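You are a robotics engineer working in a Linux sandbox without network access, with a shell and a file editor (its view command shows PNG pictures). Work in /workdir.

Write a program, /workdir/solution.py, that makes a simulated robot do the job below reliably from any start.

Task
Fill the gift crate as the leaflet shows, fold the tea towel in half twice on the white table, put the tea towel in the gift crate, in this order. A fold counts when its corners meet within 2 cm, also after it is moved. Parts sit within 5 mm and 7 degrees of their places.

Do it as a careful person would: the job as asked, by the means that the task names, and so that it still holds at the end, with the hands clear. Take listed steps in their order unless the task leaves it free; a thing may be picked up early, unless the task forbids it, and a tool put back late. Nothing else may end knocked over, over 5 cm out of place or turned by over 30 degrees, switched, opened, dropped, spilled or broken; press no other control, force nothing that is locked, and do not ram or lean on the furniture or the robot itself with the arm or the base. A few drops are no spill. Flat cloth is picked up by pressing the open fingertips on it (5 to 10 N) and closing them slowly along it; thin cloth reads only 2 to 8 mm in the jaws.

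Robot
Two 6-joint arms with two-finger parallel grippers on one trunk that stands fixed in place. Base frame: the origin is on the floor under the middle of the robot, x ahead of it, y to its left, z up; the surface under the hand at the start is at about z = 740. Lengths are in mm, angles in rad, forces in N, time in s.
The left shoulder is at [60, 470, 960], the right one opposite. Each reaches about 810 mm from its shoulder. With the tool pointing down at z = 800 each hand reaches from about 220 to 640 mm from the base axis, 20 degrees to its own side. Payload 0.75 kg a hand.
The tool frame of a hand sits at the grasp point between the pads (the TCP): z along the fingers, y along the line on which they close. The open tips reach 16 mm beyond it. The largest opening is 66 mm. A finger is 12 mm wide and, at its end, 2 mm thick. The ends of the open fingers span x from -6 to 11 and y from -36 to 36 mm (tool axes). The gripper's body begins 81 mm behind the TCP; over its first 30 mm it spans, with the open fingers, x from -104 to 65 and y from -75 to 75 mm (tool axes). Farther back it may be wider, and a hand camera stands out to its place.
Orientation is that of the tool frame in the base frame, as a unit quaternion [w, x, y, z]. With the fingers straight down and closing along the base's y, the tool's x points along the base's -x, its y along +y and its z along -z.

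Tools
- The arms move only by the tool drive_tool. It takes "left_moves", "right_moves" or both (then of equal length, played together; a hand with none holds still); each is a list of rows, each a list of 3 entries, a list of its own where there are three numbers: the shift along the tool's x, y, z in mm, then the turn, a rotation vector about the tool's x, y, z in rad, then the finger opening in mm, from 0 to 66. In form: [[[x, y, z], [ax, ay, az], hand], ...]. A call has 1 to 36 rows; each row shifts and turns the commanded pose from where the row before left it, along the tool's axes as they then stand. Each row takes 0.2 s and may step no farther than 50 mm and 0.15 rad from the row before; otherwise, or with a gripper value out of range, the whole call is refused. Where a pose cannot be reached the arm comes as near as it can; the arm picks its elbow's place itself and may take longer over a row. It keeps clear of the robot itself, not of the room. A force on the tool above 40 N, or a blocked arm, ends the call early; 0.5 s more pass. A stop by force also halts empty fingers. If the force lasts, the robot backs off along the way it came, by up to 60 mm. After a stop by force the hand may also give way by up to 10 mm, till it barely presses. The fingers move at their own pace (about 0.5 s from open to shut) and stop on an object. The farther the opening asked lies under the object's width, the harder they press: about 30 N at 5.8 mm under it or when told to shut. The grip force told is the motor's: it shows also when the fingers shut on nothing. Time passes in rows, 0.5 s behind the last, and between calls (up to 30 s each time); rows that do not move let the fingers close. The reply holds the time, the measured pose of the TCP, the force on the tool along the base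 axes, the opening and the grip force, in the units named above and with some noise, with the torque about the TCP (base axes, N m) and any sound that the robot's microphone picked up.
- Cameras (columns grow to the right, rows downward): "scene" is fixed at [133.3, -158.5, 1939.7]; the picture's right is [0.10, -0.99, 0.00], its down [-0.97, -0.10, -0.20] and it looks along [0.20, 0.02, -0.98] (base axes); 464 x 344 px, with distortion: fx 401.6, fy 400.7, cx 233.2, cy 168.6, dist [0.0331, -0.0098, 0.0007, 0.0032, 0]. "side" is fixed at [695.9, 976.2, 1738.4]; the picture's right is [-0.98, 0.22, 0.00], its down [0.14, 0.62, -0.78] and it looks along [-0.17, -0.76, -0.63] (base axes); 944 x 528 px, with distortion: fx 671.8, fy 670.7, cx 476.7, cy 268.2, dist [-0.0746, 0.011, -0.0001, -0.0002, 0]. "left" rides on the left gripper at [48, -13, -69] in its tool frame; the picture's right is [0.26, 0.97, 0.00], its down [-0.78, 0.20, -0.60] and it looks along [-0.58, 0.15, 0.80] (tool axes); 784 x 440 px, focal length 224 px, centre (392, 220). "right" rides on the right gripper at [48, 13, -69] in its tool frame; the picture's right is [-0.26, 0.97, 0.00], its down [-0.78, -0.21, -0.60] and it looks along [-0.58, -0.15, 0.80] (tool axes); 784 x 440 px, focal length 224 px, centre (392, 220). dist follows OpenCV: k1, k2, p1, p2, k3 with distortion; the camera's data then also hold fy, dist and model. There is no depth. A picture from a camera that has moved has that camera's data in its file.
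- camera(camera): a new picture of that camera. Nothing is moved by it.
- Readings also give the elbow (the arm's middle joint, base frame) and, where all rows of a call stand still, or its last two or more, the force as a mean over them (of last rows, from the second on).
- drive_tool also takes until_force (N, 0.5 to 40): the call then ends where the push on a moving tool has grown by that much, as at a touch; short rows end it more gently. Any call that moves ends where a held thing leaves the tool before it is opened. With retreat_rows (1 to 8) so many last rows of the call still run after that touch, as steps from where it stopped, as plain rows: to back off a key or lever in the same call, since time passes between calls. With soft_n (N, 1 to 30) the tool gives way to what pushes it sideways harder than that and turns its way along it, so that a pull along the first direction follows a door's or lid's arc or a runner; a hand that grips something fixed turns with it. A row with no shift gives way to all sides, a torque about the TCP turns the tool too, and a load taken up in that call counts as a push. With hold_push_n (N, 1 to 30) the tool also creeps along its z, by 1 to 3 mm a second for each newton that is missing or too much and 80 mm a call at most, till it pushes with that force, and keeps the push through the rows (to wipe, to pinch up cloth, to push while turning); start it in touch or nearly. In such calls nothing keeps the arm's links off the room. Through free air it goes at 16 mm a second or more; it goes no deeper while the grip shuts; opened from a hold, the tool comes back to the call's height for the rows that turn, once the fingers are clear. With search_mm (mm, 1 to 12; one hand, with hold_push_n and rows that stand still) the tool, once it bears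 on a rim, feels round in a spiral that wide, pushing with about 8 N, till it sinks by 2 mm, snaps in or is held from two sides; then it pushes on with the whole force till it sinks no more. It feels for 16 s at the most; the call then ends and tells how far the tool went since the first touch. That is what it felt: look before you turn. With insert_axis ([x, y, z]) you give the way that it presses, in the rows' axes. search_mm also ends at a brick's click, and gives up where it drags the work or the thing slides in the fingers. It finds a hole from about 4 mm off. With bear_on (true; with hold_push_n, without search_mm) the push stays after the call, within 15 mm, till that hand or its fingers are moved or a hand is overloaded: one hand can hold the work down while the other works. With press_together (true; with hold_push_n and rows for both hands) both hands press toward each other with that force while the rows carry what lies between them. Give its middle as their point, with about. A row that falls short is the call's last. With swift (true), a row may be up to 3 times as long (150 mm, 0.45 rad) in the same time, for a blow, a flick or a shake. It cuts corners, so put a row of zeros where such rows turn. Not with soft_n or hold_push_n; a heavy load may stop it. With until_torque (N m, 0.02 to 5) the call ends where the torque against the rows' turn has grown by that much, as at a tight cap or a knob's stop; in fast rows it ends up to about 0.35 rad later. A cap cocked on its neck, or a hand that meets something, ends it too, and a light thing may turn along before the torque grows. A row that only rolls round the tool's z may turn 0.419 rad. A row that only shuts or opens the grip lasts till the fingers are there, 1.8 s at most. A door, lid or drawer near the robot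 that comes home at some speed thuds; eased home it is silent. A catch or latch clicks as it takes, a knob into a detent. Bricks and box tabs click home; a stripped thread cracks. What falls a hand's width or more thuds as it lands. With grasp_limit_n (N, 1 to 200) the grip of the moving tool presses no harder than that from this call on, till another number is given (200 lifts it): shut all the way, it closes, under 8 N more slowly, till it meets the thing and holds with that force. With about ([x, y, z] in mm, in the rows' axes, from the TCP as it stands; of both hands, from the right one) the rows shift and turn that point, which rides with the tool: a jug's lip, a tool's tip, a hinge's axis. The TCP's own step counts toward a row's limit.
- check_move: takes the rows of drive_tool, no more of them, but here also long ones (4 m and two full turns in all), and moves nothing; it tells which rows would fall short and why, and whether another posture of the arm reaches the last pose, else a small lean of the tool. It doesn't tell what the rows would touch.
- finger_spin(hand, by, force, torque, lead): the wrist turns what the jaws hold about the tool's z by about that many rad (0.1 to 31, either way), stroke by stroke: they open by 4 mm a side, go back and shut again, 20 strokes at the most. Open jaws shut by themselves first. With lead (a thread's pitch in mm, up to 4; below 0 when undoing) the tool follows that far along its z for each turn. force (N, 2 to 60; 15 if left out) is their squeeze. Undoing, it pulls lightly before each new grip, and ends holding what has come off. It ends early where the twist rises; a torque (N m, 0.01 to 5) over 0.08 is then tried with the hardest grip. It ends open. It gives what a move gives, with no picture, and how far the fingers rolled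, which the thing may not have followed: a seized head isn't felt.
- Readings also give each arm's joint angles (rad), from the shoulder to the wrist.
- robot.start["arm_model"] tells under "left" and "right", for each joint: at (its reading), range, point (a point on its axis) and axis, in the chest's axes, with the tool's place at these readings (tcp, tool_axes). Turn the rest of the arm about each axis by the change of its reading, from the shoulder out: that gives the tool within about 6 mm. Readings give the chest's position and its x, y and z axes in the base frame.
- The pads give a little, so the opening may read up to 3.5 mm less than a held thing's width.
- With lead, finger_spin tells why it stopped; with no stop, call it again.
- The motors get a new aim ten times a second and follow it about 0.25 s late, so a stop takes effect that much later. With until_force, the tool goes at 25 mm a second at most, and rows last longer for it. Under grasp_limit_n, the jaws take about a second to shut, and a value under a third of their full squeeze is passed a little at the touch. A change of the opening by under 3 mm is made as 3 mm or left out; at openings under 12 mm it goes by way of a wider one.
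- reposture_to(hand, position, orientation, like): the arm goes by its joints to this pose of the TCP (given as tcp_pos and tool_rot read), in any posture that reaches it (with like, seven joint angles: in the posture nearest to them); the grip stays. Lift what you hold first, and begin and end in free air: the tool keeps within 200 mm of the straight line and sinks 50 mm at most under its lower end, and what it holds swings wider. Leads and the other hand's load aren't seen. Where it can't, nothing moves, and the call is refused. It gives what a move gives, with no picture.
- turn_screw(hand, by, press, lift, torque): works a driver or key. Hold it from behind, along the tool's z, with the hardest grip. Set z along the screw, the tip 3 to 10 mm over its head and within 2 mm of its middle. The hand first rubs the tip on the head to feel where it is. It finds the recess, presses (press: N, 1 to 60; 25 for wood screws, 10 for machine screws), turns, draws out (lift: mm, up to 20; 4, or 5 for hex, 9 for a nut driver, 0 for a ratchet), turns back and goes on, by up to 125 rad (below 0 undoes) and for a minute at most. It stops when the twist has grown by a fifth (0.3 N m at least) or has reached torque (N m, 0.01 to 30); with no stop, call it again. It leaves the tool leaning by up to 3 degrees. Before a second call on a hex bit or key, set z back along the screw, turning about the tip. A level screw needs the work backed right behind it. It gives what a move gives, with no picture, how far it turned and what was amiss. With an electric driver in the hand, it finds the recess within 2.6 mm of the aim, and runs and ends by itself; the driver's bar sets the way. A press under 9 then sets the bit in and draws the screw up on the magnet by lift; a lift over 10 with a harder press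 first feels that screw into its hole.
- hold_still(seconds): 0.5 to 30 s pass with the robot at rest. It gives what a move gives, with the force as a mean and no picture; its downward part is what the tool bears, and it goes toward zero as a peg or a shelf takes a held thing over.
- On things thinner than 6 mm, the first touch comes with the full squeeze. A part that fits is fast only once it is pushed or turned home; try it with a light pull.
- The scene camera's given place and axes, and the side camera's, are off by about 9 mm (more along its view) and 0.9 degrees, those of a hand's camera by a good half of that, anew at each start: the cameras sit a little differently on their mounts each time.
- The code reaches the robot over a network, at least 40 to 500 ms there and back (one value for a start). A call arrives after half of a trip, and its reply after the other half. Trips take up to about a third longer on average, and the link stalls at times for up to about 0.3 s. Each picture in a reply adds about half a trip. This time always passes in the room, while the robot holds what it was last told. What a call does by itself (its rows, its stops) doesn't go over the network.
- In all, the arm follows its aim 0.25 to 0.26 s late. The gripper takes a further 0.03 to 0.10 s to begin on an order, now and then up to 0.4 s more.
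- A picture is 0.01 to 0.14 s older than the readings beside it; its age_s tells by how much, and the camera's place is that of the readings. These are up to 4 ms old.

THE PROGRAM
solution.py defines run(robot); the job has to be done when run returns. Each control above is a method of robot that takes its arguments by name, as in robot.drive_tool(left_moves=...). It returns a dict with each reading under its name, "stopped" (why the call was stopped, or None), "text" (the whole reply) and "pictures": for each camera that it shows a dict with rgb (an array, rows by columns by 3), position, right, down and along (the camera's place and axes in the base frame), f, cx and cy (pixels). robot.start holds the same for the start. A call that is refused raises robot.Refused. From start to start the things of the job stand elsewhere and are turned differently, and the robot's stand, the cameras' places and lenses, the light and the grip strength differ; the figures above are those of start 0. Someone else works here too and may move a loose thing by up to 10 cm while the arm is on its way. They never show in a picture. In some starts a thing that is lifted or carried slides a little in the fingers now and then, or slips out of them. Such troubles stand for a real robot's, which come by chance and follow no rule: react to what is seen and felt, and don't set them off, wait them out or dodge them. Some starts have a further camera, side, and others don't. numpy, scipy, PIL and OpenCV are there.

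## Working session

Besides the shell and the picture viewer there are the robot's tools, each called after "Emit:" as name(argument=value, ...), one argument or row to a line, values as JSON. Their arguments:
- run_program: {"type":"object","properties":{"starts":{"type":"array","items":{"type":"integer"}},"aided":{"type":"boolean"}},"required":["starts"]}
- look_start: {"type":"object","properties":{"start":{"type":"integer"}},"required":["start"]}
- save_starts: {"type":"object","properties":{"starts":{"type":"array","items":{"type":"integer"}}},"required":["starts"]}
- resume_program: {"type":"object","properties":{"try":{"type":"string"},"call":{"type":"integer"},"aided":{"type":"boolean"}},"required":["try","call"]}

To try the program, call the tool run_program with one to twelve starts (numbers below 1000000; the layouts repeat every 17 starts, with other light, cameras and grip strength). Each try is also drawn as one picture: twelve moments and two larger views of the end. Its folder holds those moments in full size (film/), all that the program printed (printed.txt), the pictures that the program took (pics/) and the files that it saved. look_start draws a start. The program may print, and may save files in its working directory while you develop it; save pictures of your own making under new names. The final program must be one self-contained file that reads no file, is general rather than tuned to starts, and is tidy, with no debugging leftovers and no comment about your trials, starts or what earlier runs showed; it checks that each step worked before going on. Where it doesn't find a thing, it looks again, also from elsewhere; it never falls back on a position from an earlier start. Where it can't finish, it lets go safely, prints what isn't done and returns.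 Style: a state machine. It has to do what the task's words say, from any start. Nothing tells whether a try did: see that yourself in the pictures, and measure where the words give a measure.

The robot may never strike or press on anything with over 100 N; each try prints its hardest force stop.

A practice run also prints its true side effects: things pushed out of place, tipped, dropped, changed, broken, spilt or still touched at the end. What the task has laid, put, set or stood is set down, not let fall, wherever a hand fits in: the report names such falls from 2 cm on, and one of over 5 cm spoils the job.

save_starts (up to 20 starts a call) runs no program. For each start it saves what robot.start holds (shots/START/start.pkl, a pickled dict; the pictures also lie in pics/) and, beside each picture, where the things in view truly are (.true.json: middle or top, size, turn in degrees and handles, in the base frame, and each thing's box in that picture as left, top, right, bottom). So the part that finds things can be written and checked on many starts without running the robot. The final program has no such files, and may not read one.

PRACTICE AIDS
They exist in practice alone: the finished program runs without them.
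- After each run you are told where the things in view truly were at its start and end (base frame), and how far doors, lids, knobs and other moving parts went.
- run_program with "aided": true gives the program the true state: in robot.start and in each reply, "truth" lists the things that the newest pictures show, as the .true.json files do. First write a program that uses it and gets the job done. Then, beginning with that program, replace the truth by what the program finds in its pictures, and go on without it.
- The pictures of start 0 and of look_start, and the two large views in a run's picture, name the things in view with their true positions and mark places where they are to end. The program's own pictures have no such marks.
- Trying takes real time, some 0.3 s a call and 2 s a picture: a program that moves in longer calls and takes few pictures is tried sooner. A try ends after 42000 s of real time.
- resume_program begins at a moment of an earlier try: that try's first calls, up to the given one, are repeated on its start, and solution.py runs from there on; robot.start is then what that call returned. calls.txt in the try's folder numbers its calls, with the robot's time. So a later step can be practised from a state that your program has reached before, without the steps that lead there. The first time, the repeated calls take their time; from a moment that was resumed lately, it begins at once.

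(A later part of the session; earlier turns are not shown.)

```bash
cd /workdir && sed -n 260,455p src/i_towel.py
```

```text
        tip, inward, yaws, self.yaws = self.corners[0].tip, np.cross(ahead, UP), self.yaws, {}
        self.play(Path(right).open(30).by(13 * ahead, 7).by(24 * ahead + 14 * UP, 9).by(55 * UP, 20))
        stroke = tips_at(tip - 85 * ahead + 22 * inward + 4 * UP, downward(tool_yaw(left.goal), 0.6))
        busy = [(hand(6), left.goal), (hand(0), stroke)]
        pins = sorted(self.hold_poses(right, tip - 125 * ahead + 62 * inward + 4 * UP, yaws[right], right.goal), key=lambda pin: pin[0])
        for cost, pin in pins:
            above = backed(shifted(pin, 30 * UP), 25)
            if cost < math.inf and all(clearance(hand(0), T, busy) > 24 and clearance(hand(0), T, self.obstacles()) > 12
                                       for T in (pin, shifted(pin, 20 * UP), above)):
                break
        else:
            raise Trouble("the hands cannot get there")
        bench.go(right, above, 0)
        self.hover({right: pin})
        self.play(Path(right).line(pin, 7).by(push(right, pin, 8, 0 * UP), 5))
        bench.look(right); dbg('F2 pinned', right.force, cost, *[(round(tool_yaw(T) / DEG), round(math.acos(-T[2, 2]) / DEG)) for T in (stroke, pin)], stack())  # DEV
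        self.play(Path(left).open(SLIT).wait(2).by((tip - tips(left)) @ ahead * ahead + 14 * ahead, 6).open(20).by(35 * UP + 10 * ahead, 12))
        bench.look(left); dbg('F2 drawn', stack())  # DEV
        self.play(Path(left).open(0).by(15 * UP, 8), )
        self.play(*glide([Path(left)], {left: shifted(stroke, 45 * UP)}, 25))
        path, = self.pressing({left: [(shifted(stroke, along * ahead), 0) for along in range(0, 100, 8)]}, BRUSH)
        self.play(path.by(50 * UP, 12))
        bench.look(left); dbg('F2 brushed', stack())  # DEV
        self.play(Path(right).by(20 * UP, 10).line(above, 20))
        bench.go(right, shifted(goals[right], 60 * UP))
        bench.go(left, shifted(goals[left], 60 * UP))
        bench.look(left); dbg('F2 unpinned', stack())  # DEV
        self.pat({arm: [corner.tip + along * ahead + 12 * corner.inward for along in (-40, -28, -16, -4)]
                  for arm, corner in zip(bench.arms, self.corners)})

    def shove(self, places, spots):
        """Slide the flat towel through some places, with each hand's fingertips pressed on a spot of it."""
        track = places[:1]
        for place in places[1:]:
            begin, way = track[-1], gap(track[-1], place)
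            rows = math.ceil(norm(way * (1, 1, 1, 0, 0, 130)) / 11)
            track += [nudged(begin, way * (i + 1) / rows) for i in range(rows)]

        def touching(arm, place, spot, yaw):
            point = apply(place, spot)
            reach = at_height(point - arm.shoulder, 0)
            lean = (0.12 + 0.75 * ramp(norm(reach), 470, 730)) * unit(reach) - 0.3 * ramp(point[0], 310, 240) * EX
            return tips_at(point, downward(heading(place[:3, 0]) + yaw, norm(lean), heading(lean)))

        def tours(arm, spot):
            for yaw in np.arange(16) * math.pi / 8:
                poses = [touching(arm, place, spot, yaw) for place in track]
                strain = max(map(arm.strain, poses))
                if strain < math.inf and all(clearance(hand(0), T, self.obstacles()) > 14 for T in poses):
                    yield strain, poses
        for (_, left), (_, right) in sorted(itertools.product(*map(tours, self.bench.arms, spots)),
                                            key=lambda pair: pair[0][0] + pair[1][0]):
            if all(clearance(hand(0), A, [(hand(0), B)]) > 24 for A, B in zip(left, right)):
                break
        else:
            raise Trouble("the hands cannot get there")
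        steps = {self.left: [(T, 0) for T in left], self.right: [(T, 0) for T in right]}
        dbg('  shove', *[max(arm.strain(T) for T, _ in steps[arm]) for arm in steps], min(clearance(hand(0), A, [(hand(0), B)], 60) for (A, _), (B, _) in zip(*steps.values())))  # DEV
        for arm, stops in steps.items():
            self.bench.go(arm, shifted(stops[0][0], 55 * UP), 0)
        self.play(*(path.line(steps[path.arm][-1][0], 10).by(50 * UP, 12) for path in self.pressing(steps, 4.0)))
        dbg('SHOVED', *own(), stack())  # DEV

    def stretch(self, most):
        """Move the hands apart until the cloth holds them back, or are `most` apart. Gives the length between them."""
        def apart(poses):
            return apply(poses[0], NIP) - apply(poses[1], NIP)
        lags = []
        while True:
            told = apart([arm.goal for arm in self.bench.arms])
            span = norm(apart([arm.pose for arm in self.bench.arms]))
            lags.append(norm(told) - span)
            if norm(told) > most - 5 or lags[-1] > min(lags) + 10:
                dbg('  stretch', span, np.round(lags), self.left.force, self.right.force, *own())  # DEV
                return span
            more = min(22, most - norm(told)) / 2
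            self.play(*(Path(arm).by(arm.outward * more * unit(told)) for arm in self.bench.arms))

    def facing(self, arm, point, distance, aside, lean):
        """A pose with the fingertips some way before a point in the air, about `aside` from the arm's own way."""
        offers = []
        for turn, more in itertools.product((0, -0.2, 0.2, -0.4, 0.4), (0, -0.15, 0.15, -0.3, 0.3)):
            way = heading(point - arm.shoulder) - arm.outward * aside + turn
            T = tips_at(point - distance * toward(way), downward(way, lean + more))
            offers.append((arm.strain(T) + 5 * abs(turn) + 5 * abs(more), T))
        return self.choose({arm: offers})[arm]

    def lowest_in(self, arm, guess):
        """The eye of a hand's camera, and the point beside a guess in whose line the towel's lowest corner hangs, or None."""
        view = self.bench.look(arm)
        rows, columns = np.nonzero(self.bench.towel_pixels(view))
        points = view.on_plane(np.c_[columns, rows], guess, at_height(guess - view.eye, 0))
        points = points[np.linalg.norm((points - guess)[:, :2], axis=1) < 150]
        if len(points) < 100:
            return None
        return view.eye, points[np.linalg.norm(points - points[points[:, 2].argmin()], axis=1) < 32].mean(0)

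    def catch(self, holder, taker):
        """Take the lowest corner of the hanging towel, found from three sides. Tells whether that worked; None if none is in sight."""
        bench, sights = self.bench, []
        point = at_height(tips(holder), TABLE + 170)
        for distance, rise, aside, lean in ((170, -20, 0, 0.8), (120, -50, -0.55, 0.8), (120, -50, 0.55, 0.8), (60, -8, 0.55, 1.2)):
            bench.go(taker, self.facing(taker, point + rise * UP, distance, aside, lean), OPEN)
            sights.append(self.lowest_in(taker, point))
            if sights[-1] is None:
                return None if len(sights) == 1 else False
            point, miss = crossing(sights[-3:]) if len(sights) > 1 else (sights[0][1], 0)
            if norm((point - tips(holder))[:2]) > 150 or point[2] < TABLE + 60:
                return False
        dbg('  lowest', point.round(), miss, 'true', (min(own(), key=lambda c: c[2]) - point).round())  # DEV
        T = backed(tips_at(point, taker.goal[:3, :3]), -12)
        if miss > 15 or taker.strain(T) == math.inf:
            return False
        self.play(Path(taker).line(T, 15))
        bench.settle(taker, within=3, tries=1)
        self.play(Path(taker).open(0).wait(1))
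        bench.look(taker); dbg('  caught', taker.width, *own())  # DEV
        if taker.width < CLOTH:
            self.play(Path(taker).open(OPEN).line(backed(T, 80), 30))
            return False
        self.yaws[taker] = tool_yaw(T)
        return True


class Folder(Hands):
    def __init__(self, bench):
        super().__init__(bench)
        self.site = None  # the middle of the line on which the corners are to lie, along the table's near edge
        self.swaps = self.flips = 0  # how often the towel has gone from hand to hand, and from end to end
        self.span = None  # the length of cloth between the hands
        self.corners = None  # the two near corners of the towel where it lies, the left first
        self.pinches = {}  # for each hand that has pinched a flat corner, how
        self.leading = None  # the way from the folded towel's middle to the edge that is held

    def abreast(self, x, y, height, apart=None):
        return [self.site + (x, y + side * (apart or self.span) / 2, height) for side in (1, -1)]

    def farthest(self, x, y):
        """How far, up to x, both hands can go beyond the site."""
        x = min(x, 580 - self.site[0])
        while max(norm((point - arm.shoulder)[:2]) for arm, point in zip(self.bench.arms, self.abreast(x, y, 0))) > 700:
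            x -= 10
        return x

    def patch(self, view):
        points = self.bench.towel_points(view)
        if len(points) < 300:
            raise Trouble("the towel is not to be seen")
        return points

    def corner_in(self, view, expected, reach=110.0):
        """The corner that a view shows near an expected one, and whether all around its tip is in sight."""
        points = self.bench.towel_points(view, near(pose(expected.tip), reach + 12), 1.0)
        if len(points) < 300:
            return expected, False
        found = corner_of(points, -expected.inward)
        around = found.tip + [6 * toward(angle) for angle in range(6)]
        clear = view.shows(around).all() and abs(found.tip - expected.tip).max() < reach
        blur = 1.3 * norm(found.tip - view.eye) / view.focal[0]
        found = found._replace(tip=found.tip + blur * found.inward)
        dbg('  corner', view.arm and view.arm.side, clear, found.tip[:2].round(), round(heading(found.inward) / DEG), round(found.blunt), 'true', (min(own(), key=lambda c: norm(c - found.tip)) - found.tip).round())  # DEV
        return found, clear

    def find_corner(self, arm, corner, reach=110.0):
        """Look closely for the corner that is expected to lie like this one."""
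        seen = corner
        for distance in (200, 300, 220):
            view = self.bench.peek(arm, seen.tip, distance, lean=0.2)
            seen, clear = self.corner_in(view, Corner(seen.tip, corner.inward), reach)
            if clear:
                return seen
        raise Trouble("a corner is not to be seen")

    def choose_site(self):
        """Choose where to fold. Gives how far the crate has to go to the right for that."""
        bench = self.bench
        x, crate = bench.edges[0] + 40, apply(bench.crate, CRATE.points)[:, 1].max()
        others = np.vstack([apply(bench.fixtures[model], model.points) for model in (HOLDER, BLOCK)])[:, :2]

        def cost(y):
            room = np.linalg.norm(others - (x + 130, y), axis=1).min()
            return abs(y) / 100 + 2 * ramp(room, 245, 195) ** 2 + 20 * ramp(room, 200, 100) + (crate > y - 215)
        y = min(range(-110, 90, 10), key=cost)
        self.site = vec(x, y, TABLE)
        dbg('site', self.site, np.linalg.norm(others - (x + 130, y), axis=1).min(), crate)  # DEV
        return crate - (y - 235) if crate > y - 215 else 0

    def lift_towel(self):
        """Take the heap by the part that sticks out most."""
        bench = self.bench
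        bench.park()
        middle = self.patch(bench.look()).mean(0)
        arm = self.left if middle[1] > 0 else self.right
        self.swaps, self.flips, self.pinches = 0, 0, {}
        for attempt in range(4):
            points = self.patch(bench.peek(arm, middle - 30 * EX, 330, lean=0.05))
```

```bash
cd /workdir; cat exp/r1.py; cat exp/dev.py; cat exp/full.py; cat src/j_job.py
```

```text
import os
K = int((os.getcwd().split('start') + ['0'])[1] or 0)
CYCLE = [0]; CYCLES = 2
_unroll = Folder.unroll
def loose(self, pinches):
    "no pin: open, push the roll over, walk pats"
    bench = self.bench
    goals, ahead = self.aim(pinches), pinches[self.left].away
    self.play(*glide([Path(arm) for arm in goals], {arm: shifted(T, 6 * UP) for arm, T in goals.items()}, 8))
    bench.settle(*goals, tries=1); self.yaws = {}
    [bench.look(arm) for arm in goals]; dbg('F2 set', *own(), stack())
    self.play(*(Path(a).open(30).by(13 * ahead, 7).by(24 * ahead + 14 * UP, 9).by(55 * UP, 20) for a in goals))
    bench.look(self.left); dbg('F2 opened', stack())
    self.pat({arm: [corner.tip + along * ahead + 25 * corner.inward for along in range(-75, -20, 10)] for arm, corner in zip(bench.arms, self.corners)})
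    self.pat({arm: [corner.tip + along * ahead + 12 * corner.inward for along in (-40, -28, -16, -4)] for arm, corner in zip(bench.arms, self.corners)})
def variant():
    global FLAT_PINCHES, SLIT, BRUSH
    i = K + 5 * CYCLE[0]
    drop = (0, -0.4, -0.8)[i % 3]; FLAT_PINCHES = tuple(p._replace(drop=drop) for p in FLAT_PINCHES)
    SLIT, BRUSH = ((6, 2.5), (6, 5.0), (14, 2.5), (0, 0))[i % 4]
    Folder.unroll = _unroll if SLIT else loose
    dbg('VARIANT', drop, SLIT, BRUSH)
_take_folded, _make_room = Folder.take_folded, Job.make_room
def take_folded(self):
    CYCLE[0] += 1
    if CYCLE[0] < CYCLES: variant(); return State.LIFT_TOWEL
    return _take_folded(self)
def make_room(self): variant(); return _make_room(self)
Folder.take_folded, Job.make_room = take_folded, make_room

NAMES = {'red jar': 'rhubarb sauce jar', 'purple jar': 'chia jam jar', 'yellow jar': 'maple syrup jar', 'green jar': 'chutney jar', 'divider': 'crate divider', 'spoon': 'jam spoon', 'dipper': 'syrup dipper'}
def g6(g): return np.r_[g[:3], g[3:] / DEG].round(1)
def gs(g): return '%s/%d/w%d' % (apply(g.tool, TIP).round(), round(math.acos(-g.tool[2, 2]) / DEG), g.width)
def err(part, T):
    t = LOG.truth.get(NAMES.get(part.name))
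    if not t: return '--'
    return np.r_[apply(T, part.model.high * UP / 2) - t['centre'], wrap(heading(T[:3, 0]) / DEG - t['yaw'], 180) * (part.turns is TWOFOLD), math.acos(min(1, T[2, 2])) / DEG, t['tilt']].round(1)
def seat_err(part):
    t, c = LOG.truth.get(NAMES.get(part.name)), LOG.truth.get('gift crate')
    if not t: return '--'
    C = level(at_height(c['centre'], 740), c['yaw'] * DEG)
    return np.r_[apply(inv(C @ part.home), t['centre']) - part.model.high * UP / 2, wrap(t['yaw'] - c['yaw'], 180), t['tilt']].round(1)
def rel_err(b, part, T):
    t, c = LOG.truth.get(NAMES.get(part.name)), LOG.truth.get('gift crate')
    if not t: return '--'
    return (apply(inv(b.crate) @ T, part.model.high * UP / 2) - apply(inv(level(at_height(c['centre'], 740), c['yaw'] * DEG)), t['centre'])).round(1)
def own(): return np.array(LOG.truth['tea towel']['own_corners'])
def gaps(): C = own(); return [int(norm(C[i] - C[j])) for i, j in ((0, 3), (1, 2), (0, 1), (2, 3), (0, 2), (1, 3))]
def checkpoint(job):
    "save what is needed to resume"
    b = job.bench
    dbg('==', job.state.name)
    d = dict(state=job.state.name, err=[o.error for o in (b.scene, b.left, b.right)], seat=[a.seat for a in b.arms],
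             arm=[(a.command, a.opening, a.aim, a.trim, a.play) for a in b.arms], crate=b.crate if CRATE in b.marks else None,
             fix=list(b.fixtures.values()), crate_place=job.crate_place, heap=b.heap[0][0].parts[0] if b.heap else None, edges=b.edges,
             parts=[dict(p.__dict__, model=None, grips=None, turns=None, arm=p.arm and p.arm.side, grip=p.grip and p.grips.index(p.grip)) for p in b.parts],
             part=job.packer.part and job.packer.part.name,
             folder={k: [tuple(c) for c in v] if k == 'corners' and v else v for k, v in job.folder.__dict__.items() if k not in ('bench', 'left', 'right', 'yaws', 'pinches')}, pinches={a.side: tuple(y) for a, y in job.folder.pinches.items()}, yaws={a.side: y for a, y in job.folder.yaws.items()})
    _cps[LOG.n] = d; _pk.dump(_cps, open('cp.pkl', 'wb'))
_cps = {}
def restore(robot, run, n):
    d = _pk.load(open('/workdir/runs/%s/cp.pkl' % run, 'rb'))[n]
    now = robot.start
    first = _pk.load(open('/workdir/shots/0/start.pkl', 'rb'))
    robot.start = first; job = Job(robot); b = job.bench; robot.start = dict(now, pictures=now.get('pictures') or {})
    b.survey = Survey()
    for o, e, s in zip((b.scene, b.left, b.right), d['err'], (SCENE_SPREAD, ARM_SPREAD, ARM_SPREAD)):
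        o.error = e; b.survey.register(o, s); b.survey.add([o], lambda x, e=e, s=s: (x - e) / s * 30)
    for a, s, c in zip(b.arms, d['seat'], d['arm']):
        a.read(now if 'left_tcp_pos' in now else robot.hold_still(seconds=0.5)); a.seat = s; a.command, a.opening, a.aim, a.trim, a.play = c
    b.marks[CRATE] = m = b.survey.landmark(d['crate']); b.survey.add([m], lambda e: e / vec(.5, .5, .003))
    b.fixtures = dict(zip((HOLDER, LEAFLET, BLOCK), d['fix'] + [d['parts'][-1]['pose']])); b.heap = [] if d["heap"] is None else [(Solid(d["heap"]), pose())]; b.edges = d['edges']
    for p, q in zip(b.parts, d['parts']):
        p.__dict__.update({k: v for k, v in q.items() if k in ('pose', 'last', 'in_hand', 'packed', 'home')})
        p.arm = q['arm'] and getattr(b, q['arm']); p.grip = None if q['grip'] is None else p.grips[min(q['grip'], len(p.grips) - 1)]
        if p.name == d['part']: job.packer.part = p
    job.folder.__dict__.update(d['folder']); job.folder.yaws = {getattr(b, k): v for k, v in d['yaws'].items()}
    job.folder.corners = [Corner(*c) for c in d['folder'].get('corners') or []]
    job.folder.pinches = {getattr(b, k): Pinch(*v) for k, v in d.get('pinches', {}).items()}
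    for (k, (T, w)), p in zip(sorted(d.get('grips', {}).items()), FLAT_PINCHES):
        job.folder.pinches[getattr(b, k)] = p._replace(point=vec(1, 1, 0) * (6 + w / 2) - p.away * w / 2, opening=w)
    job.state = State[d['state']]; job.crate_place = d.get('crate_place')
    return job
def guarded(f):
    try: f()
    except Exception as e:
        import traceback; dbg(traceback.format_exc()); print(repr(e)[:200])
def auto_restore(robot):
    import glob
    now = robot.start
    for fn in sorted(glob.glob('/workdir/runs/0[2-9]*/cp.pkl')):
        try: cps = _pk.load(open(fn, 'rb'))
        except Exception: continue
        f = open(fn.replace('cp.pkl', 'log.pkl'), 'rb'); last = hit = None
        while True:
            try: n, name, kw, r, t = _pk.load(f)
            except Exception: break
            last = r if 'left_tcp_pos' in r else last
            if n in cps and abs(last['time_s'] - now.get('time_s', last['time_s'])) < 4:
                if 'left_tcp_pos' not in now: now = robot.start = robot.hold_still(seconds=0.5)
                if all(norm(np.subtract(last[k], now[k])) < 1.2 for k in ('left_tcp_pos', 'right_tcp_pos')):
                    hit = n
        if hit is not None: dbg('restored', fn, hit); job = restore(robot, fn.split('/')[-2], hit); job.bench.look(); return job
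FILM = 0
def film(f, paths):
    "play a pinch in pieces, with pictures"
    if FILM and len(paths[0].rows) > 9:
        for k in (-5, -2):
            heads = []
            for p in paths: h = copy.copy(p); h.rows, p.rows = p.rows[:k], p.rows[k:]; heads.append(h)
            f.play(*heads); [f.bench.look(p.arm) for p in paths]; dbg('   film', *[(p.arm.width, tips(p.arm).round(1), round(p.arm.force[2])) for p in paths], *own())
def side_view():
    with contextlib.suppress(Exception): LOG.camera(camera='side')
def more(*a): pass
def portrait(f, four):
    "close pictures of the stacked corners"
    b = f.bench
    if not hasattr(LOG, 'n'): return
    C = own(); middle = np.mean(LOG.truth['tea towel']['corners'], 0)
    with contextlib.suppress(Trouble):
        arm = b.right if middle[1] < -60 else b.left
        b.peek(arm, at_height(middle, 745), 270, 0, -0.1)
        if four:
            b.peek(arm, C.mean(0), 150, 0, 0); b.peek(arm, C.mean(0), 170, -0.9 * arm.outward, 0.5); b.peek(arm, C.mean(0), 170, 0.9 * arm.outward, 0.5)
        b.move(b.aside(arm))
    dbg('  portrait')
ORDER = [None]
def stack():
    "F1: top minus bottom corner at (left, right); later: L2, L3, L4 minus L1, and the largest gap"
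    C = own()
    if len(C) < 4: return ''
    D = np.linalg.norm(C[:, None] - C[None], axis=-1)
    if ORDER[0] is None: return gaps()
    l1, l2, l3, l4 = ORDER[0]; r = lambda v: tuple(int(round(x)) for x in v)
    if D[l1, l4] > 100: return 'left %s right %s' % (r(C[l2] - C[l1]), r(C[l3] - C[l4]))
    return 'L2 %s L3 %s L4 %s max %d' % (r(C[l2] - C[l1]), r(C[l3] - C[l1]), r(C[l4] - C[l1]), D.max())
_first_fold = Folder.first_fold
def first_fold(self):
    C = own()
    if len(C) == 4:
        o = np.argsort(C[:, 2]); low, high = sorted(o[:2], key=lambda i: -C[i, 1]), sorted(o[2:], key=lambda i: -C[i, 1])
        ORDER[0] = low[0], high[0], high[1], low[1]; dbg('F1 order', *ORDER[0])
    return _first_fold(self)
Folder.first_fold = first_fold

import os
DROP = {137: 'divider', 140: 'spoon', 143: 'dipper', 146: 'yellow jar'}.get(int((os.getcwd().split('start') + ['0'])[1] or 0))
_take = Packer.take
def take(self, part, arm, grip, T):
    global DROP
    _take(self, part, arm, grip, T)
    if part.name == DROP:
        DROP = None; b = self.bench
        b.move(Path(arm).by(vec(-30, -70 * arm.outward, 10))); b.move(Path(arm).open(30).wait(3).open(0).wait(1)); dbg('DROPPED')
Packer.take = take
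_give_up = Job.give_up
def run(robot):
    def go():
        job = Job(robot)
        def give_up(reason):
            dbg('GIVE UP', reason)
            p = job.packer.part
            if p is None or job.state is State.SURVEY: return _give_up(job, reason)
            with contextlib.suppress(Trouble):
                if p.arm: job.packer.put_away(p)
            p.arm, p.packed, job.state = None, True, State.NEXT_PART; job.run()
        job.give_up = give_up
        job.run()
    guarded(go)


# --------------------------------------------------------------------------
# The state machine
# --------------------------------------------------------------------------

class Job:
    def __init__(self, robot):
        self.bench = Bench(robot)
        self.packer, self.folder = Packer(self.bench), Folder(self.bench)
        self.state = State.SURVEY
        self.mishaps = collections.Counter()
        self.crate_place = None  # where the crate belongs while it stands aside
        self.stowed = False

    def steps(self):
        """For each state, its step and the state that follows a mishap in it."""
        packer, folder = self.packer, self.folder
        return {
            State.SURVEY: (packer.survey, State.SURVEY),
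            State.NEXT_PART: (packer.next_part, State.RESCUE_PART),
            State.FIND_PART: (packer.find_part, State.RESCUE_PART),
            State.PICK: (packer.pick, State.RESCUE_PART),
            State.CARRY: (packer.carry, State.RESCUE_PART),
            State.HAND_OVER: (packer.hand_over, State.RESCUE_PART),
            State.SET_ASIDE: (packer.set_aside, State.RESCUE_PART),
            State.PLACE: (packer.place, State.RESCUE_PART),
            State.CHECK_PART: (packer.check_part, State.RESCUE_PART),
            State.RESCUE_PART: (packer.rescue_part, State.RESCUE_PART),
            State.MAKE_ROOM: (self.make_room, State.MAKE_ROOM),
            State.LIFT_TOWEL: (folder.lift_towel, State.RESCUE_TOWEL),
            State.TAKE_DIAGONAL: (folder.take_diagonal, State.RESCUE_TOWEL),
            State.TAKE_EDGE: (folder.take_edge, State.RESCUE_TOWEL),
            State.SPREAD: (folder.spread, State.RESCUE_TOWEL),
            State.TAKE_END: (folder.take_end, State.RESCUE_TOWEL),
            State.FIRST_FOLD: (folder.first_fold, State.RESCUE_TOWEL),
            State.TURN_TOWEL: (folder.turn_towel, State.RESCUE_TOWEL),
            State.SECOND_FOLD: (folder.second_fold, State.RESCUE_TOWEL),
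            State.TAKE_FOLDED: (folder.take_folded, State.RESCUE_TOWEL),
            State.STOW: (folder.stow, State.RESCUE_TOWEL),
            State.RESCUE_TOWEL: (folder.rescue_towel, State.RESCUE_TOWEL),
            State.INSPECT: (self.inspect, State.RESCUE_TOWEL),
            State.RETURN_CRATE: (self.return_crate, State.RETURN_CRATE),
        }

    def make_room(self):
        """Slide the crate aside if the towel needs its place."""
        bench = self.bench
        bench.follow_crate()
        shift, place = self.folder.choose_site(), bench.crate[:3, 3]
        if shift:
            self.crate_place = place if self.crate_place is None else self.crate_place
            self.packer.slide_crate(place - shift * EY)
        return State.LIFT_TOWEL

    def return_crate(self):
        if self.crate_place is not None:
            self.packer.slide_crate(self.crate_place)
        self.crate_place = None
        self.bench.park()
        return State.DONE

    def inspect(self):
        """See that the towel lies within the crate."""
        bench = self.bench
        bench.park()
        points = apply(inv(bench.crate), bench.towel_points(bench.look(), z=TABLE + 20))
        dbg('inspect', len(points), points.min(0), points.max(0), [seat_err(p) for p in bench.parts])  # DEV
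        self.stowed = True
        return State.RETURN_CRATE

    def give_up(self, reason):
        """Set down what the hands hold, and tell what is left to do."""
        bench, packer = self.bench, self.packer
        for part in filter(None, map(bench.load, bench.arms)):
            with contextlib.suppress(Trouble):
                packer.put_away(part)
        with contextlib.suppress(Trouble):
            if self.folder.yaws:
                self.folder.rescue_towel()
        with contextlib.suppress(Trouble):
            self.return_crate()
        undone = [f"the {part.name} is not in its place" for part in bench.parts if not part.packed]
        undone += ["the towel is not folded and in the crate"] * (not self.stowed)
        undone += ["the crate is not back in its place"] * (self.crate_place is not None)
        print(f"Stopped, because {reason}. Not done: {'; '.join(undone)}.")

    def run(self):
        while self.state is not State.DONE:
            step, fallback = self.steps()[self.state]
            checkpoint(self)  # DEV
            try:
                self.state = step()
            except (Trouble, self.bench.robot.Refused) as trouble:
                dbg('TROUBLE', self.state.name, trouble); [self.bench.look(a) for a in (*self.bench.arms, None)]  # DEV
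                self.mishaps[fallback, self.packer.part] += 1
                self.mishaps[fallback, self.packer.part] += 2 * (fallback is State.RESCUE_TOWEL)  # DEV
                if self.mishaps[fallback, self.packer.part] > 7:
                    self.give_up(f"in step {self.state.name} {trouble}")
                    return
                self.state = fallback
        print("The crate is filled, and the folded towel lies in it.")


def run(robot):
    Job(robot).run()
```

```bash
cd /workdir && cat d.sh tmp/pick.py tmp/crop.py tmp/top.py exp/v2.py; for s in 136 137 138 139 140 141 142 143 144 145 146 147; do echo "== $s"; grep -E 'VARIANT|F1 unp|FOLDED|STOWED| IN |TROUBLE.*(FOLD|STOW)|SHOVED' runs/050_start$s/dbg.txt | sed -E 's/\[ *-?[0-9.]+ +-?[0-9.]+ +-?[0-9.]+ *\]//g' | tr -s ' ' | cut -c1-130; done
```

```text
#!/bin/bash
# d.sh RUN [grep -v pattern] : compact debug log
grep -v '^    \|^  File\|Traceback' /workdir/runs/$1*/dbg.txt | sed 's/  */ /g; s/\[ /[/g; s/ \]/]/g; s/-0\. /0 /g; s/\. / /g; s/\.\]/]/g' | sed 's/np.float64//g; s/array//g; s/\.,//g' | grep -v "${2:-XXXX}"
"pick.py RUNPREFIX ncols scale n n n ... -> tmp/a.png"
import cv2,numpy as np,glob,sys
run=glob.glob('runs/%s*'%sys.argv[1])[0];nc=int(sys.argv[2]);k=float(sys.argv[3]);a=[]
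for n in sys.argv[4:]:
    if '_' in n: run=glob.glob('runs/%s*'%n)[0];continue
    lo,hi=(list(map(int,n.split('-')))*2)[:2] if '-' not in n else map(int,n.split('-'))
    for i in range(lo,hi+1):
        for fn in glob.glob(run+'/im/%03d_*.png'%i):
            x=cv2.imread(fn);s=min(784*k/x.shape[1],440*k/x.shape[0]);x=cv2.resize(x,None,fx=s,fy=s,interpolation=cv2.INTER_AREA)
            t=np.zeros((int(440*k)+1,int(784*k)+1,3),np.uint8);t[:x.shape[0],:x.shape[1]]=x
            cv2.putText(t,run.split('start')[-1]+':'+fn.split('/')[-1][:-4],(3,14),0,.5,(0,255,255),1);a.append(t)
while len(a)%nc:a.append(a[0]*0)
cv2.imwrite('tmp/a.png',np.vstack([np.hstack(a[i:i+nc]) for i in range(0,len(a),nc)]))
"crop.py ncols half zoom RUN n n RUN n ... : crops round the mean of the towel's own corners (or the fingertips with t prefix), turned upright"
exec(open('exp/v2.py').read())
nc,half,k=int(sys.argv[1]),int(sys.argv[2]),float(sys.argv[3]);ims=[];todo=[]
for a in sys.argv[4:]:
    if 'start' in a: todo.append((a,[]))
    else: todo[-1][1].append(a)
for run,ns in todo:
    V=calviews(run,only=[int(n.split(':')[0]) for n in ns])
    for a in ns:
        n=int(a.split(':')[0]);v=V[n];C=np.array(v.truth['tea towel']['own_corners'])+(3,-2,0)
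        c=C[[int(i) for i in a.split(':')[1]]].mean(0) if ':' in a else C.mean(0)
        u=v.project(c[None])[0].astype(int);im=rd(glob.glob('runs/%s/im/%03d_*.png'%(run,n))[0])
        im=np.pad(im,((300,300),(300,300),(0,0)))[u[1]+300-half:u[1]+300+half,u[0]+300-half:u[0]+300+half]
        im=cv2.resize(np.clip(im*min(2,215/np.percentile(im,92)),0,255).astype(np.uint8),None,fx=k,fy=k,interpolation=cv2.INTER_CUBIC)
        for i,p in enumerate((v.project(C)-u+half+.5)*k): cv2.circle(im,tuple(p.astype(int)),2,[(255,255,0),(0,0,255),(0,255,255),(0,255,0)][i],-1)
        im=im[::-1,::-1].copy();cv2.putText(im,run.split('start')[1]+':'+str(n),(3,15),0,.5,(255,255,0),1);ims.append(im)
save('tmp/a.png',grid(ims,nc))
"top.py k x0 x1 y0 y1 ncols run n n run n ... : rectified top views (x up, y left)"
exec(open('exp/v2.py').read())
k=float(sys.argv[1]);x0,x1,y0,y1,nc=map(int,sys.argv[2:7]);ims=[]
for a in sys.argv[7:]:
    if 'start' in a: run=a;continue
    v=calviews(run,only=[int(a)])[int(a)]
    im=rect(v,vec(0,0,743),-EY,EX,(-y1,-y0),(x0,x1),k,50)
    for i,c in enumerate(v.truth['tea towel']['own_corners'] if 'tea towel' in v.truth else []):
        p=(int((y1-c[1]+2)*k),int((x1-c[0]-3)*k));cv2.circle(im,p,3,(0,0,255),1);cv2.putText(im,str(i),(p[0]+4,p[1]),0,.4,(0,0,255))
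    cv2.putText(im,run[:3]+':'+a,(30,25),0,.5,(255,255,0));ims.append(im)
save('tmp/a.png',grid(ims,nc))
import sys; sys.path.insert(0,"/workdir")
from lib0 import *
for _f in sorted(glob.glob('src/*.py')): exec(compile(open(_f).read(),_f,'exec'))
exec('def tool'+open('exp/v1.py').read().split('def tool')[1])
def g6(g): return np.r_[g[:3], g[3:] / DEG].round(1)
def calviews(d,final=True,only=None):
    "dict n -> calibrated View (with .cam .tool .truth .read)"
    C=pickle.load(open(f'runs/{d}/views.pkl','rb'));out={};th={}
    for n,name,kw,r,t in runlog(d):
        if 'left_tcp_pos' in r:last=r
        for t in r.get('truth') or []: th[t['name']+('_top' if 'top' in t else '')]=t
        if n in C and (only is None or n in only):
            (c,p),=r['pictures'].items();p=dict(p,rgb=rd(f'runs/{d}/'+p['rgb']));v=View(p,C[n][0 if final else 1]);v.picture=p
            v.hidden=np.unpackbits(C[n][2])[:v.hidden.size].reshape(v.hidden.shape)*255;v.cam=c;v.arm=None if c=='scene' else c;v.tool=C[n][3];v.truth=dict(th);v.rd=last;v.n=n;out[n]=v
    return out
def tpose(t,z=740): return pose(at_height(t['centre'],z),rot(t['yaw']*DEG*UP))
def bright(im): return np.clip(im*min(2.5,200/np.percentile(im,90)),0,255).astype(np.uint8)
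def rect(v,o,u,w,ur,wr,k,g=10,gamma=1):
    a,b=np.meshgrid(np.arange(ur[0],ur[1],1/k),np.arange(wr[1],wr[0],-1/k))
    px=v.project(o+a[...,None]*u+b[...,None]*w).astype(np.float32)
    im=bright(255*(np.maximum(cv2.remap(v.rgb,px,None,cv2.INTER_CUBIC),0)/255)**gamma)
    for x in range(int(np.ceil(ur[0]/g))*g,ur[1],g): im[::6,int((x-ur[0])*k)]=(0,255,0) if x else (0,0,255); cv2.putText(im,str(x),(int((x-ur[0])*k),10),0,.33,(255,0,255))
    for y in range(int(np.ceil(wr[0]/g+.01))*g,wr[1],g): im[int((wr[1]-y)*k),::6]=(0,255,0); cv2.putText(im,str(y),(0,int((wr[1]-y)*k)),0,.33,(255,0,255))
    return im
== 136
[273 395s] VARIANT -0.4 6 2.5
[409 658s] F1 unpinched left (-3, -11, 1) right (11, 7, 2)
[414 670s] FOLDED [210. 301.] left (-5, -10, 2) right (3, 6, 2)
[422 693s] SHOVED left (-10, 4, 2) right (6, -2, 2)
[468 766s] FOLDED [154. 208.] L2 (-3, 2, 1) L3 (-18, 6, 9) L4 (-23, 9, 13) max 27
[477 781s] == TAKE_FOLDED
[477 781s] VARIANT 0 6 5.0
[642 1078s] F1 unpinched left (9, -13, 8) right (3, 14, 2)
[647 1090s] FOLDED [206. 301.] left (7, -13, 12) right (0, 16, 3)
[655 1114s] SHOVED left (-10, -10, 8) right (15, 3, 2)
[702 1190s] FOLDED [150. 207.] L2 (-9, -9, 6) L3 (-15, -1, 7) L4 (-13, 2, 15) max 19
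[711 1204s] == TAKE_FOLDED
[731 1235s] IN L2 (-5, -21, 8) L3 (-4, -15, 11) L4 (-3, -16, 18) max 24
[737 1244s] STOWED L2 (-5, -21, 7) L3 (-4, -14, 9) L4 (-3, -15, 18) max 23
== 137
[413 518s] VARIANT -0.8 6 5.0
[510 687s] F1 unpinched left (26, -5, -9) right (7, 8, 2)
[515 698s] FOLDED [213. 302.] left (22, -5, -10) right (7, 7, 2)
[523 721s] SHOVED left (0, -22, -11) right (8, -6, 2)
[569 789s] FOLDED [161. 208.] L2 (9, -30, -10) L3 (10, -19, 3) L4 (-10, -20, 20) max 36
[578 802s] == TAKE_FOLDED
[578 802s] VARIANT -0.4 14 2.5
[973 1489s] F1 unpinched left (1, -18, 2) right (13, 6, 3)
[978 1500s] FOLDED [207. 300.] left (-4, -22, 6) right (11, 7, 2)
[986 1523s] SHOVED left (-19, 1, 3) right (8, -10, 2)
[1033 1598s] FOLDED [201. 206.] left (-15, 6, 5) right (221, 91, 7)
[1042 1610s] TROUBLE SECOND_FOLD the fold is not even
== 138
[270 328s] VARIANT 0 14 2.5
[418 551s] F1 unpinched left (3, -9, 1) right (2, 5, 4)
[423 561s] FOLDED [212. 303.] left (-1, -10, 1) right (2, 5, 4)
[431 584s] SHOVED left (-8, -1, 1) right (6, -1, 4)
[476 649s] FOLDED [149. 210.] L2 (3, -4, 2) L3 (2, -14, 7) L4 (-4, -15, 8) max 17
[485 662s] == TAKE_FOLDED
[485 662s] VARIANT -0.8 0 0
[703 1005s] F1 unpinched left (1, -3, 1) right (13, 1, 10)
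[708 1015s] FOLDED [214. 303.] left (2, -2, 4) right (4, 1, 6)
[716 1038s] SHOVED left (-1, -3, 1) right (2, -3, 6)
[752 1096s] FOLDED [153. 221.] L2 (-6, 1, 0) L3 (-1, -3, 5) L4 (-7, 3, 11) max 13
[761 1108s] == TAKE_FOLDED
[782 1140s] IN L2 (-5, -2, 1) L3 (1, -1, 6) L4 (-14, 0, 15) max 20
[788 1148s] STOWED L2 (-5, -1, 1) L3 (1, -1, 6) L4 (-14, 1, 15) max 20
== 139
[348 403s] VARIANT -0.4 0 0
[434 556s] F1 unpinched left (7, -11, 4) right (14, 13, 1)
[439 566s] FOLDED [214. 308.] left (-1, -14, 2) right (12, 15, 2)
[447 588s] SHOVED left (-16, 2, 2) right (18, -9, 4)
[483 638s] FOLDED [145. 212.] L2 (-11, 2, 1) L3 (-6, -13, 1) L4 (6, -1, 3) max 17
[492 650s] == TAKE_FOLDED
[492 650s] VARIANT 0 6 2.5
== 140
[357 503s] VARIANT -0.8 6 2.5
[456 683s] F1 unpinched left (3, -3, 0) right (1, 1, 2)
[461 694s] FOLDED [213. 303.] left (-2, -4, 0) right (1, 0, 2)
[469 718s] SHOVED left (-4, 2, 0) right (1, -1, 2)
[516 792s] FOLDED [147. 204.] L2 (0, 1, 2) L3 (-7, -10, 18) L4 (-12, -9, 5) max 21
[525 807s] == TAKE_FOLDED
[525 807s] VARIANT -0.4 6 5.0
[736 1166s] F1 unpinched left (2, -13, -3) right (-1, 7, 0)
[741 1178s] FOLDED [207. 297.] left (-3, -12, -3) right (-1, 7, 1)
[749 1201s] SHOVED left (-11, 1, -2) right (8, 2, 1)
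[795 1274s] FOLDED [164. 208.] L2 (-1, 0, 1) L3 (-2, -6, 8) L4 (-35, -1, 17) max 38
[804 1289s] == TAKE_FOLDED
[824 1324s] IN L2 (0, -3, 3) L3 (0, -6, 7) L4 (-27, 4, 11) max 29
[830 1333s] STOWED L2 (0, -3, 5) L3 (0, -5, 7) L4 (-32, 7, 14) max 35
== 141
[355 433s] VARIANT 0 6 5.0
[476 628s] F1 unpinched left (-5, -17, -4) right (1, 3, 2)
[481 638s] FOLDED [214. 303.] left (-8, -17, -3) right (1, 1, 2)
[489 661s] SHOVED left (-16, 7, -1) right (1, -1, 2)
[535 726s] FOLDED [166. 208.] left (-14, 15, 0) right (192, 35, -22)
[544 739s] == TAKE_FOLDED
[544 739s] VARIANT -0.8 14 2.5
[651 922s] F1 unpinched left (8, -13, 2) right (19, 16, 17)
[656 932s] FOLDED [207. 302.] left (6, -9, 2) right (6, 14, 6)
[664 954s] SHOVED left (-8, -10, 2) right (15, -4, 7)
[710 1020s] FOLDED [149. 204.] L2 (-10, -12, 3) L3 (0, -29, 11) L4 (-27, -8, 21) max 35
[719 1032s] == TAKE_FOLDED
[739 1061s] IN L2 (11, -11, -3) L3 (30, -2, 1) L4 (13, -35, 15) max 40
[745 1068s] STOWED L2 (10, -9, -3) L3 (30, 1, 1) L4 (10, -33, 14) max 41
== 142
[335 524s] VARIANT -0.4 14 2.5
[429 730s] F1 unpinched left (11, -5, -4) right (42, 7, -4)
[434 743s] FOLDED [213. 305.] left (-1, -9, 0) right (45, 9, -3)
[442 769s] SHOVED left (-7, 1, 1) right (10, -46, -3)
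[487 848s] FOLDED [162. 203.] left (1, 0, 2) right (139, 93, 6)
[496 864s] == TAKE_FOLDED
[496 864s] VARIANT 0 0 0
[579 1042s] F1 unpinched left (7, -15, 2) right (17, 19, 2)
[584 1054s] FOLDED [209. 304.] left (-3, -15, 2) right (14, 21, 2)
[592 1080s] SHOVED left (-13, 0, 1) right (22, -11, 2)
[627 1143s] FOLDED [156. 213.] L2 (-8, 3, 10) L3 (-36, -5, 12) L4 (-36, 7, 17) max 40
[636 1159s] == TAKE_FOLDED
[656 1194s] IN L2 (-5, -3, 10) L3 (-23, -25, 14) L4 (-27, -18, 21) max 38
[662 1204s] STOWED L2 (-5, -3, 9) L3 (-24, -25, 13) L4 (-28, -18, 19) max 38
== 143
[557 706s] VARIANT -0.8 0 0
[664 893s] F1 unpinched left (2, -1, 2) right (5, 3, 2)
[669 904s] FOLDED [215. 303.] left (0, 0, 1) right (5, 2, 2)
[677 926s] SHOVED left (1, 0, 1) right (3, -5, 2)
[712 978s] FOLDED [150. 215.] L2 (1, 0, 2) L3 (-2, -11, 16) L4 (-8, -5, 17) max 19
[721 991s] == TAKE_FOLDED
[721 991s] VARIANT -0.4 6 2.5
[939 1344s] F1 unpinched left (20, -22, 12) right (-3, 14, 5)
[944 1355s] FOLDED [207. 304.] left (25, -24, 16) right (-4, 14, 4)
[952 1377s] SHOVED left (-19, -29, 14) right (14, 7, 4)
[998 1444s] FOLDED [154. 203.] L2 (-23, -12, -1) L3 (2, -10, -4) L4 (-16, -6, 19) max 29
[1007 1457s] == TAKE_FOLDED
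[1027 1489s] IN L2 (10, -27, -1) L3 (8, -5, 1) L4 (15, -8, 8) max 28
[1033 1496s] STOWED L2 (6, -29, 0) L3 (5, -7, 0) L4 (9, -18, 22) max 29
== 144
[270 451s] VARIANT 0 6 2.5
[370 659s] F1 unpinched left (55, -7, 2) right (15, 7, 2)
[375 673s] FOLDED [215. 304.] left (55, -10, 1) right (13, 6, 2)
[383 699s] SHOVED left (1, -56, 2) right (9, -11, 2)
[429 784s] FOLDED [156. 205.] L2 (-8, -52, -1) L3 (-5, -13, 8) L4 (-5, -5, 11) max 52
[438 802s] == TAKE_FOLDED
[438 802s] VARIANT -0.8 6 5.0
[522 977s] F1 unpinched left (2, -12, 2) right (17, 1, 5)
[527 990s] FOLDED [207. 301.] left (0, -12, 2) right (9, 5, 4)
[535 1016s] SHOVED left (-8, -6, 2) right (9, -5, 4)
[696 1335s] F1 unpinched left (1, -11, 2) right (11, 7, 2)
[701 1349s] FOLDED [212. 298.] left (0, -13, 2) right (-1, 13, 2)
[709 1375s] SHOVED left (-12, 1, 4) right (13, 0, 2)
[756 1464s] FOLDED [162. 215.] L2 (-7, 4, 4) L3 (8, -17, 20) L4 (-25, 6, 30) max 41
[765 1482s] == TAKE_FOLDED
[785 1518s] IN L2 (0, -13, -3) L3 (-9, -26, 24) L4 (-22, -8, 9) max 36
[791 1528s] STOWED L2 (0, -12, -3) L3 (-8, -26, 26) L4 (-23, -8, 11) max 37
== 145
[637 717s] VARIANT -0.4 6 5.0
[735 864s] F1 unpinched left (1, -4, 2) right (3, 2, 2)
[740 874s] FOLDED [210. 303.] left (-2, -4, 2) right (3, 2, 2)
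[748 895s] SHOVED left (-3, 1, 1) right (3, -4, 2)
[794 958s] FOLDED [152. 213.] L2 (1, 1, 2) L3 (-3, -6, 15) L4 (-11, 1, 14) max 17
[803 970s] == TAKE_FOLDED
[803 970s] VARIANT 0 14 2.5
[968 1210s] F1 unpinched left (14, -12, 7) right (52, 4, 1)
[973 1219s] FOLDED [207. 300.] left (11, -18, 5) right (53, 4, 0)
[981 1240s] SHOVED left (-17, -14, 4) right (11, -54, 0)
[1028 1303s] FOLDED [152. 205.] L2 (-19, -17, 4) L3 (1, -70, 23) L4 (-13, -5, 12) max 73
[1037 1314s] == TAKE_FOLDED
[1057 1340s] IN L2 (-12, -21, 1) L3 (13, -62, 3) L4 (-7, -8, 11) max 63
[1063 1347s] STOWED L2 (-12, -21, 4) L3 (13, -62, 9) L4 (-8, -7, 14) max 63
== 146
[288 370s] VARIANT -0.8 14 2.5
[376 517s] F1 unpinched left (5, -10, 2) right (6, 2, 3)
[381 528s] FOLDED [213. 300.] left (-1, -11, 1) right (5, 3, 3)
[389 551s] SHOVED left (-9, 0, 2) right (2, -4, 2)
[436 621s] FOLDED [153. 220.] L2 (-4, 3, 1) L3 (9, -11, 6) L4 (0, 6, 4) max 19
[445 634s] == TAKE_FOLDED
[445 634s] VARIANT -0.4 0 0
[553 813s] F1 unpinched left (-1, -10, 2) right (1, 8, 6)
[558 823s] FOLDED [214. 301.] left (-5, -11, 0) right (-1, 7, 6)
[566 846s] SHOVED left (-11, 3, 1) right (7, 1, 6)
[602 902s] FOLDED [151. 214.] L2 (-14, 6, -1) L3 (-10, 3, 1) L4 (-10, 3, 3) max 15
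[611 915s] == TAKE_FOLDED
[631 943s] IN L2 (-7, 0, 2) L3 (-6, -2, 3) L4 (-5, -6, 6) max 9
[637 951s] STOWED L2 (-7, 0, 2) L3 (-7, -1, 3) L4 (-5, -5, 7) max 9
== 147
[310 485s] VARIANT 0 0 0
[409 684s] F1 unpinched left (3, -12, 0) right (8, 0, 3)
[414 697s] FOLDED [215. 306.] left (1, -11, 0) right (7, -1, 3)
[422 722s] SHOVED left (-10, -3, 0) right (0, -7, 2)
[457 790s] FOLDED [161. 218.] L2 (-3, -2, 2) L3 (15, -7, 4) L4 (-24, 9, 3) max 42
[466 806s] == TAKE_FOLDED
[466 806s] VARIANT -0.8 6 2.5
[828 1532s] F1 unpinched left (1, -10, 2) right (47, 5, -2)
[833 1545s] FOLDED [213. 301.] left (2, -10, 2) right (49, 7, -3)
[841 1570s] SHOVED left (-13, -3, 2) right (9, -50, -3)
[888 1655s] FOLDED [153. 208.] L2 (-7, 1, 2) L3 (-18, -57, 6) L4 (-16, -25, 19) max 60
[897 1671s] == TAKE_FOLDED
[918 1706s] IN L2 (0, -11, 2) L3 (-16, -62, -2) L4 (-8, -21, 5) max 64
[924 1715s] STOWED L2 (-1, -9, -1) L3 (-18, -60, -13) L4 (-5, -19, -3) max 63
```

```bash
cd /workdir && ls runs/050_start144/im | awk -F_ '$1>=366 && $1<=380' | tr '\n' ' '; ./d.sh 050_start144 ' off \|route' | awk -F'[][ ]' '$2>=330 && $2<=380' | cut -c1-220; python3 tmp/pick.py 050_start144 2 1.0 365-368 371-372 377-378
```

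```text
366_left.png 367_right.png 369_left.png 370_right.png 372_left.png 373_right.png 375_scene.png 377_left.png [332 581s] stretch 258.43 [-4 -1 -1 12] [3.7 -6.6 2.9] [3.7 7.5 2.2] [338 -122 1148] [331 110 1147] [367 176 792] [363 -104 792]
[332 581s] == SPREAD
[333 583s] drew [2.0, 1.1] [255 127 1164] [255 -125 1158] | [249 -120 1143] [238 106 1152] [228 171 801] [235 -109 804]
[334 586s] drew [2.0, 1.1] [180 127 1157] [179 -127 1155] | [166 -122 1150] [163 105 1145] [194 167 792] [203 -114 798]
[335 589s] drew [2.0, 1.1] [179 126 1075] [179 -124 1071] | [178 -120 1054] [163 105 1062] [200 169 709] [192 -112 714]
[336 595s] drew [2.0, 1.1] [556 123 897] [556 -124 888] | [556 -122 871] [544 102 884] [271 163 741] [292 -129 741]
[337 595s] laid 300.0 149.44 -29.0
[337 595s] corner None True [286 156] -43 10 true [-10 7 1]
[337 595s] corner None True [303 -127] 50 10 true [-7 -2 1]
[338 598s] drew [2.0, 1.1] [465 120 767] [461 -120 762] | [451 -110 752] [452 101 753] [276 163 741] [296 -129 741]
[339 601s] == TAKE_END
[341 603s] corner left True [278 161] -43 2 true [-2 2 1]
[343 606s] corner right True [296 -130] 48 8 true [0 1 1]
[343 606s] aim ('left', ([324 143 742]), -87, 7) ('right', ([340 -106 743]), 93, 14)
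[348 617s] pressed (2.2, 33.1, ([-5 -7 1]), 13) (6.1, 4.8, ([-8 4 0]), 8) [460 -122 743] [433 109 742] [312 152 752] [318 -123 741]
[349 619s] STOP stopped in row 2 (right hand): the held thing left the tool; the commanded pose is now the measured one
[352 621s] lifted [2.2, 1.4] [462 -122 743] [433 110 742] [308 156 764] [330 -118 764]
[353 627s] drew [2.2, 1.4] [334 125 1166] [331 -128 1167] | [309 -148 793] [344 135 796] [314 136 1153] [327 -139 1143]
[353 627s] == SPREAD
[354 629s] drew [2.2, 1.4] [257 125 1163] [255 -126 1169] | [257 -152 792] [258 133 793] [237 136 1149] [250 -135 1145]
[355 632s] drew [2.2, 1.4] [178 124 1159] [177 -127 1162] | [185 -156 786] [191 131 785] [157 136 1147] [170 -137 1139]
[356 634s] drew [2.2, 1.4] [179 123 1075] [179 -125 1074] | [181 -149 697] [197 137 702] [159 136 1063] [172 -136 1051]
[357 640s] drew [2.2, 1.4] [558 121 899] [558 -121 900] | [262 -130 741] [284 161 741] [541 132 886] [548 -134 878]
[358 640s] laid 300.0 149.44 -14.0
[358 640s] corner None True [292 157] -49 4 true [-3 4 1]
[358 640s] corner None True [272 -131] 44 9 true [-5 1 1]
[358 640s] == FIRST_FOLD
[358 640s] F1 order 1 2 3 0
[359 645s] drew [2.2, 1.4] [398 122 802] [382 -113 804] | [267 -130 741] [289 161 741] [381 136 790] [372 -127 784]
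[359 645s] aim ('left', ([354 132 743]), -94, 14) ('right', ([336 -115 742]), 86, 7)
[361 647s] corner left False [291 162] -51 4 true [-2 -1 1]
[362 647s] corner right True [269 -133] 42 2 true [-2 3 1]
[362 647s] aim ('left', ([335 132 742]), -95, 7) ('right', ([316 -116 742]), 85, 7)
[367 655s] opened [4.2 -0.1 5 -0.4 -0.7 0.2] [3 3.6 3.8 0.2 -0.5 -0.4] [268 -129 741] [290 160 742] [342 153 742] [284 -119 743] [18, 52, 289, 278, 291, 279]
[370 659s] F1 unpinched left (55, -7, 2) right (15, 7, 2)
[373 668s] patted 0.0 0.0 [265 -132 741] [288 162 742] [343 152 743] [278 -126 743] left (55, -10, 1) right (13, 6, 2)
[375 673s] FOLDED [215 304] [265 -132 741] [288 162 742] [343 152 743] [278 -126 743] left (55, -10, 1) right (13, 6, 2)
[378 681s] portrait
[378 681s] == TURN_TOWEL
[378 681s] shove 0.63 0.11 60
```

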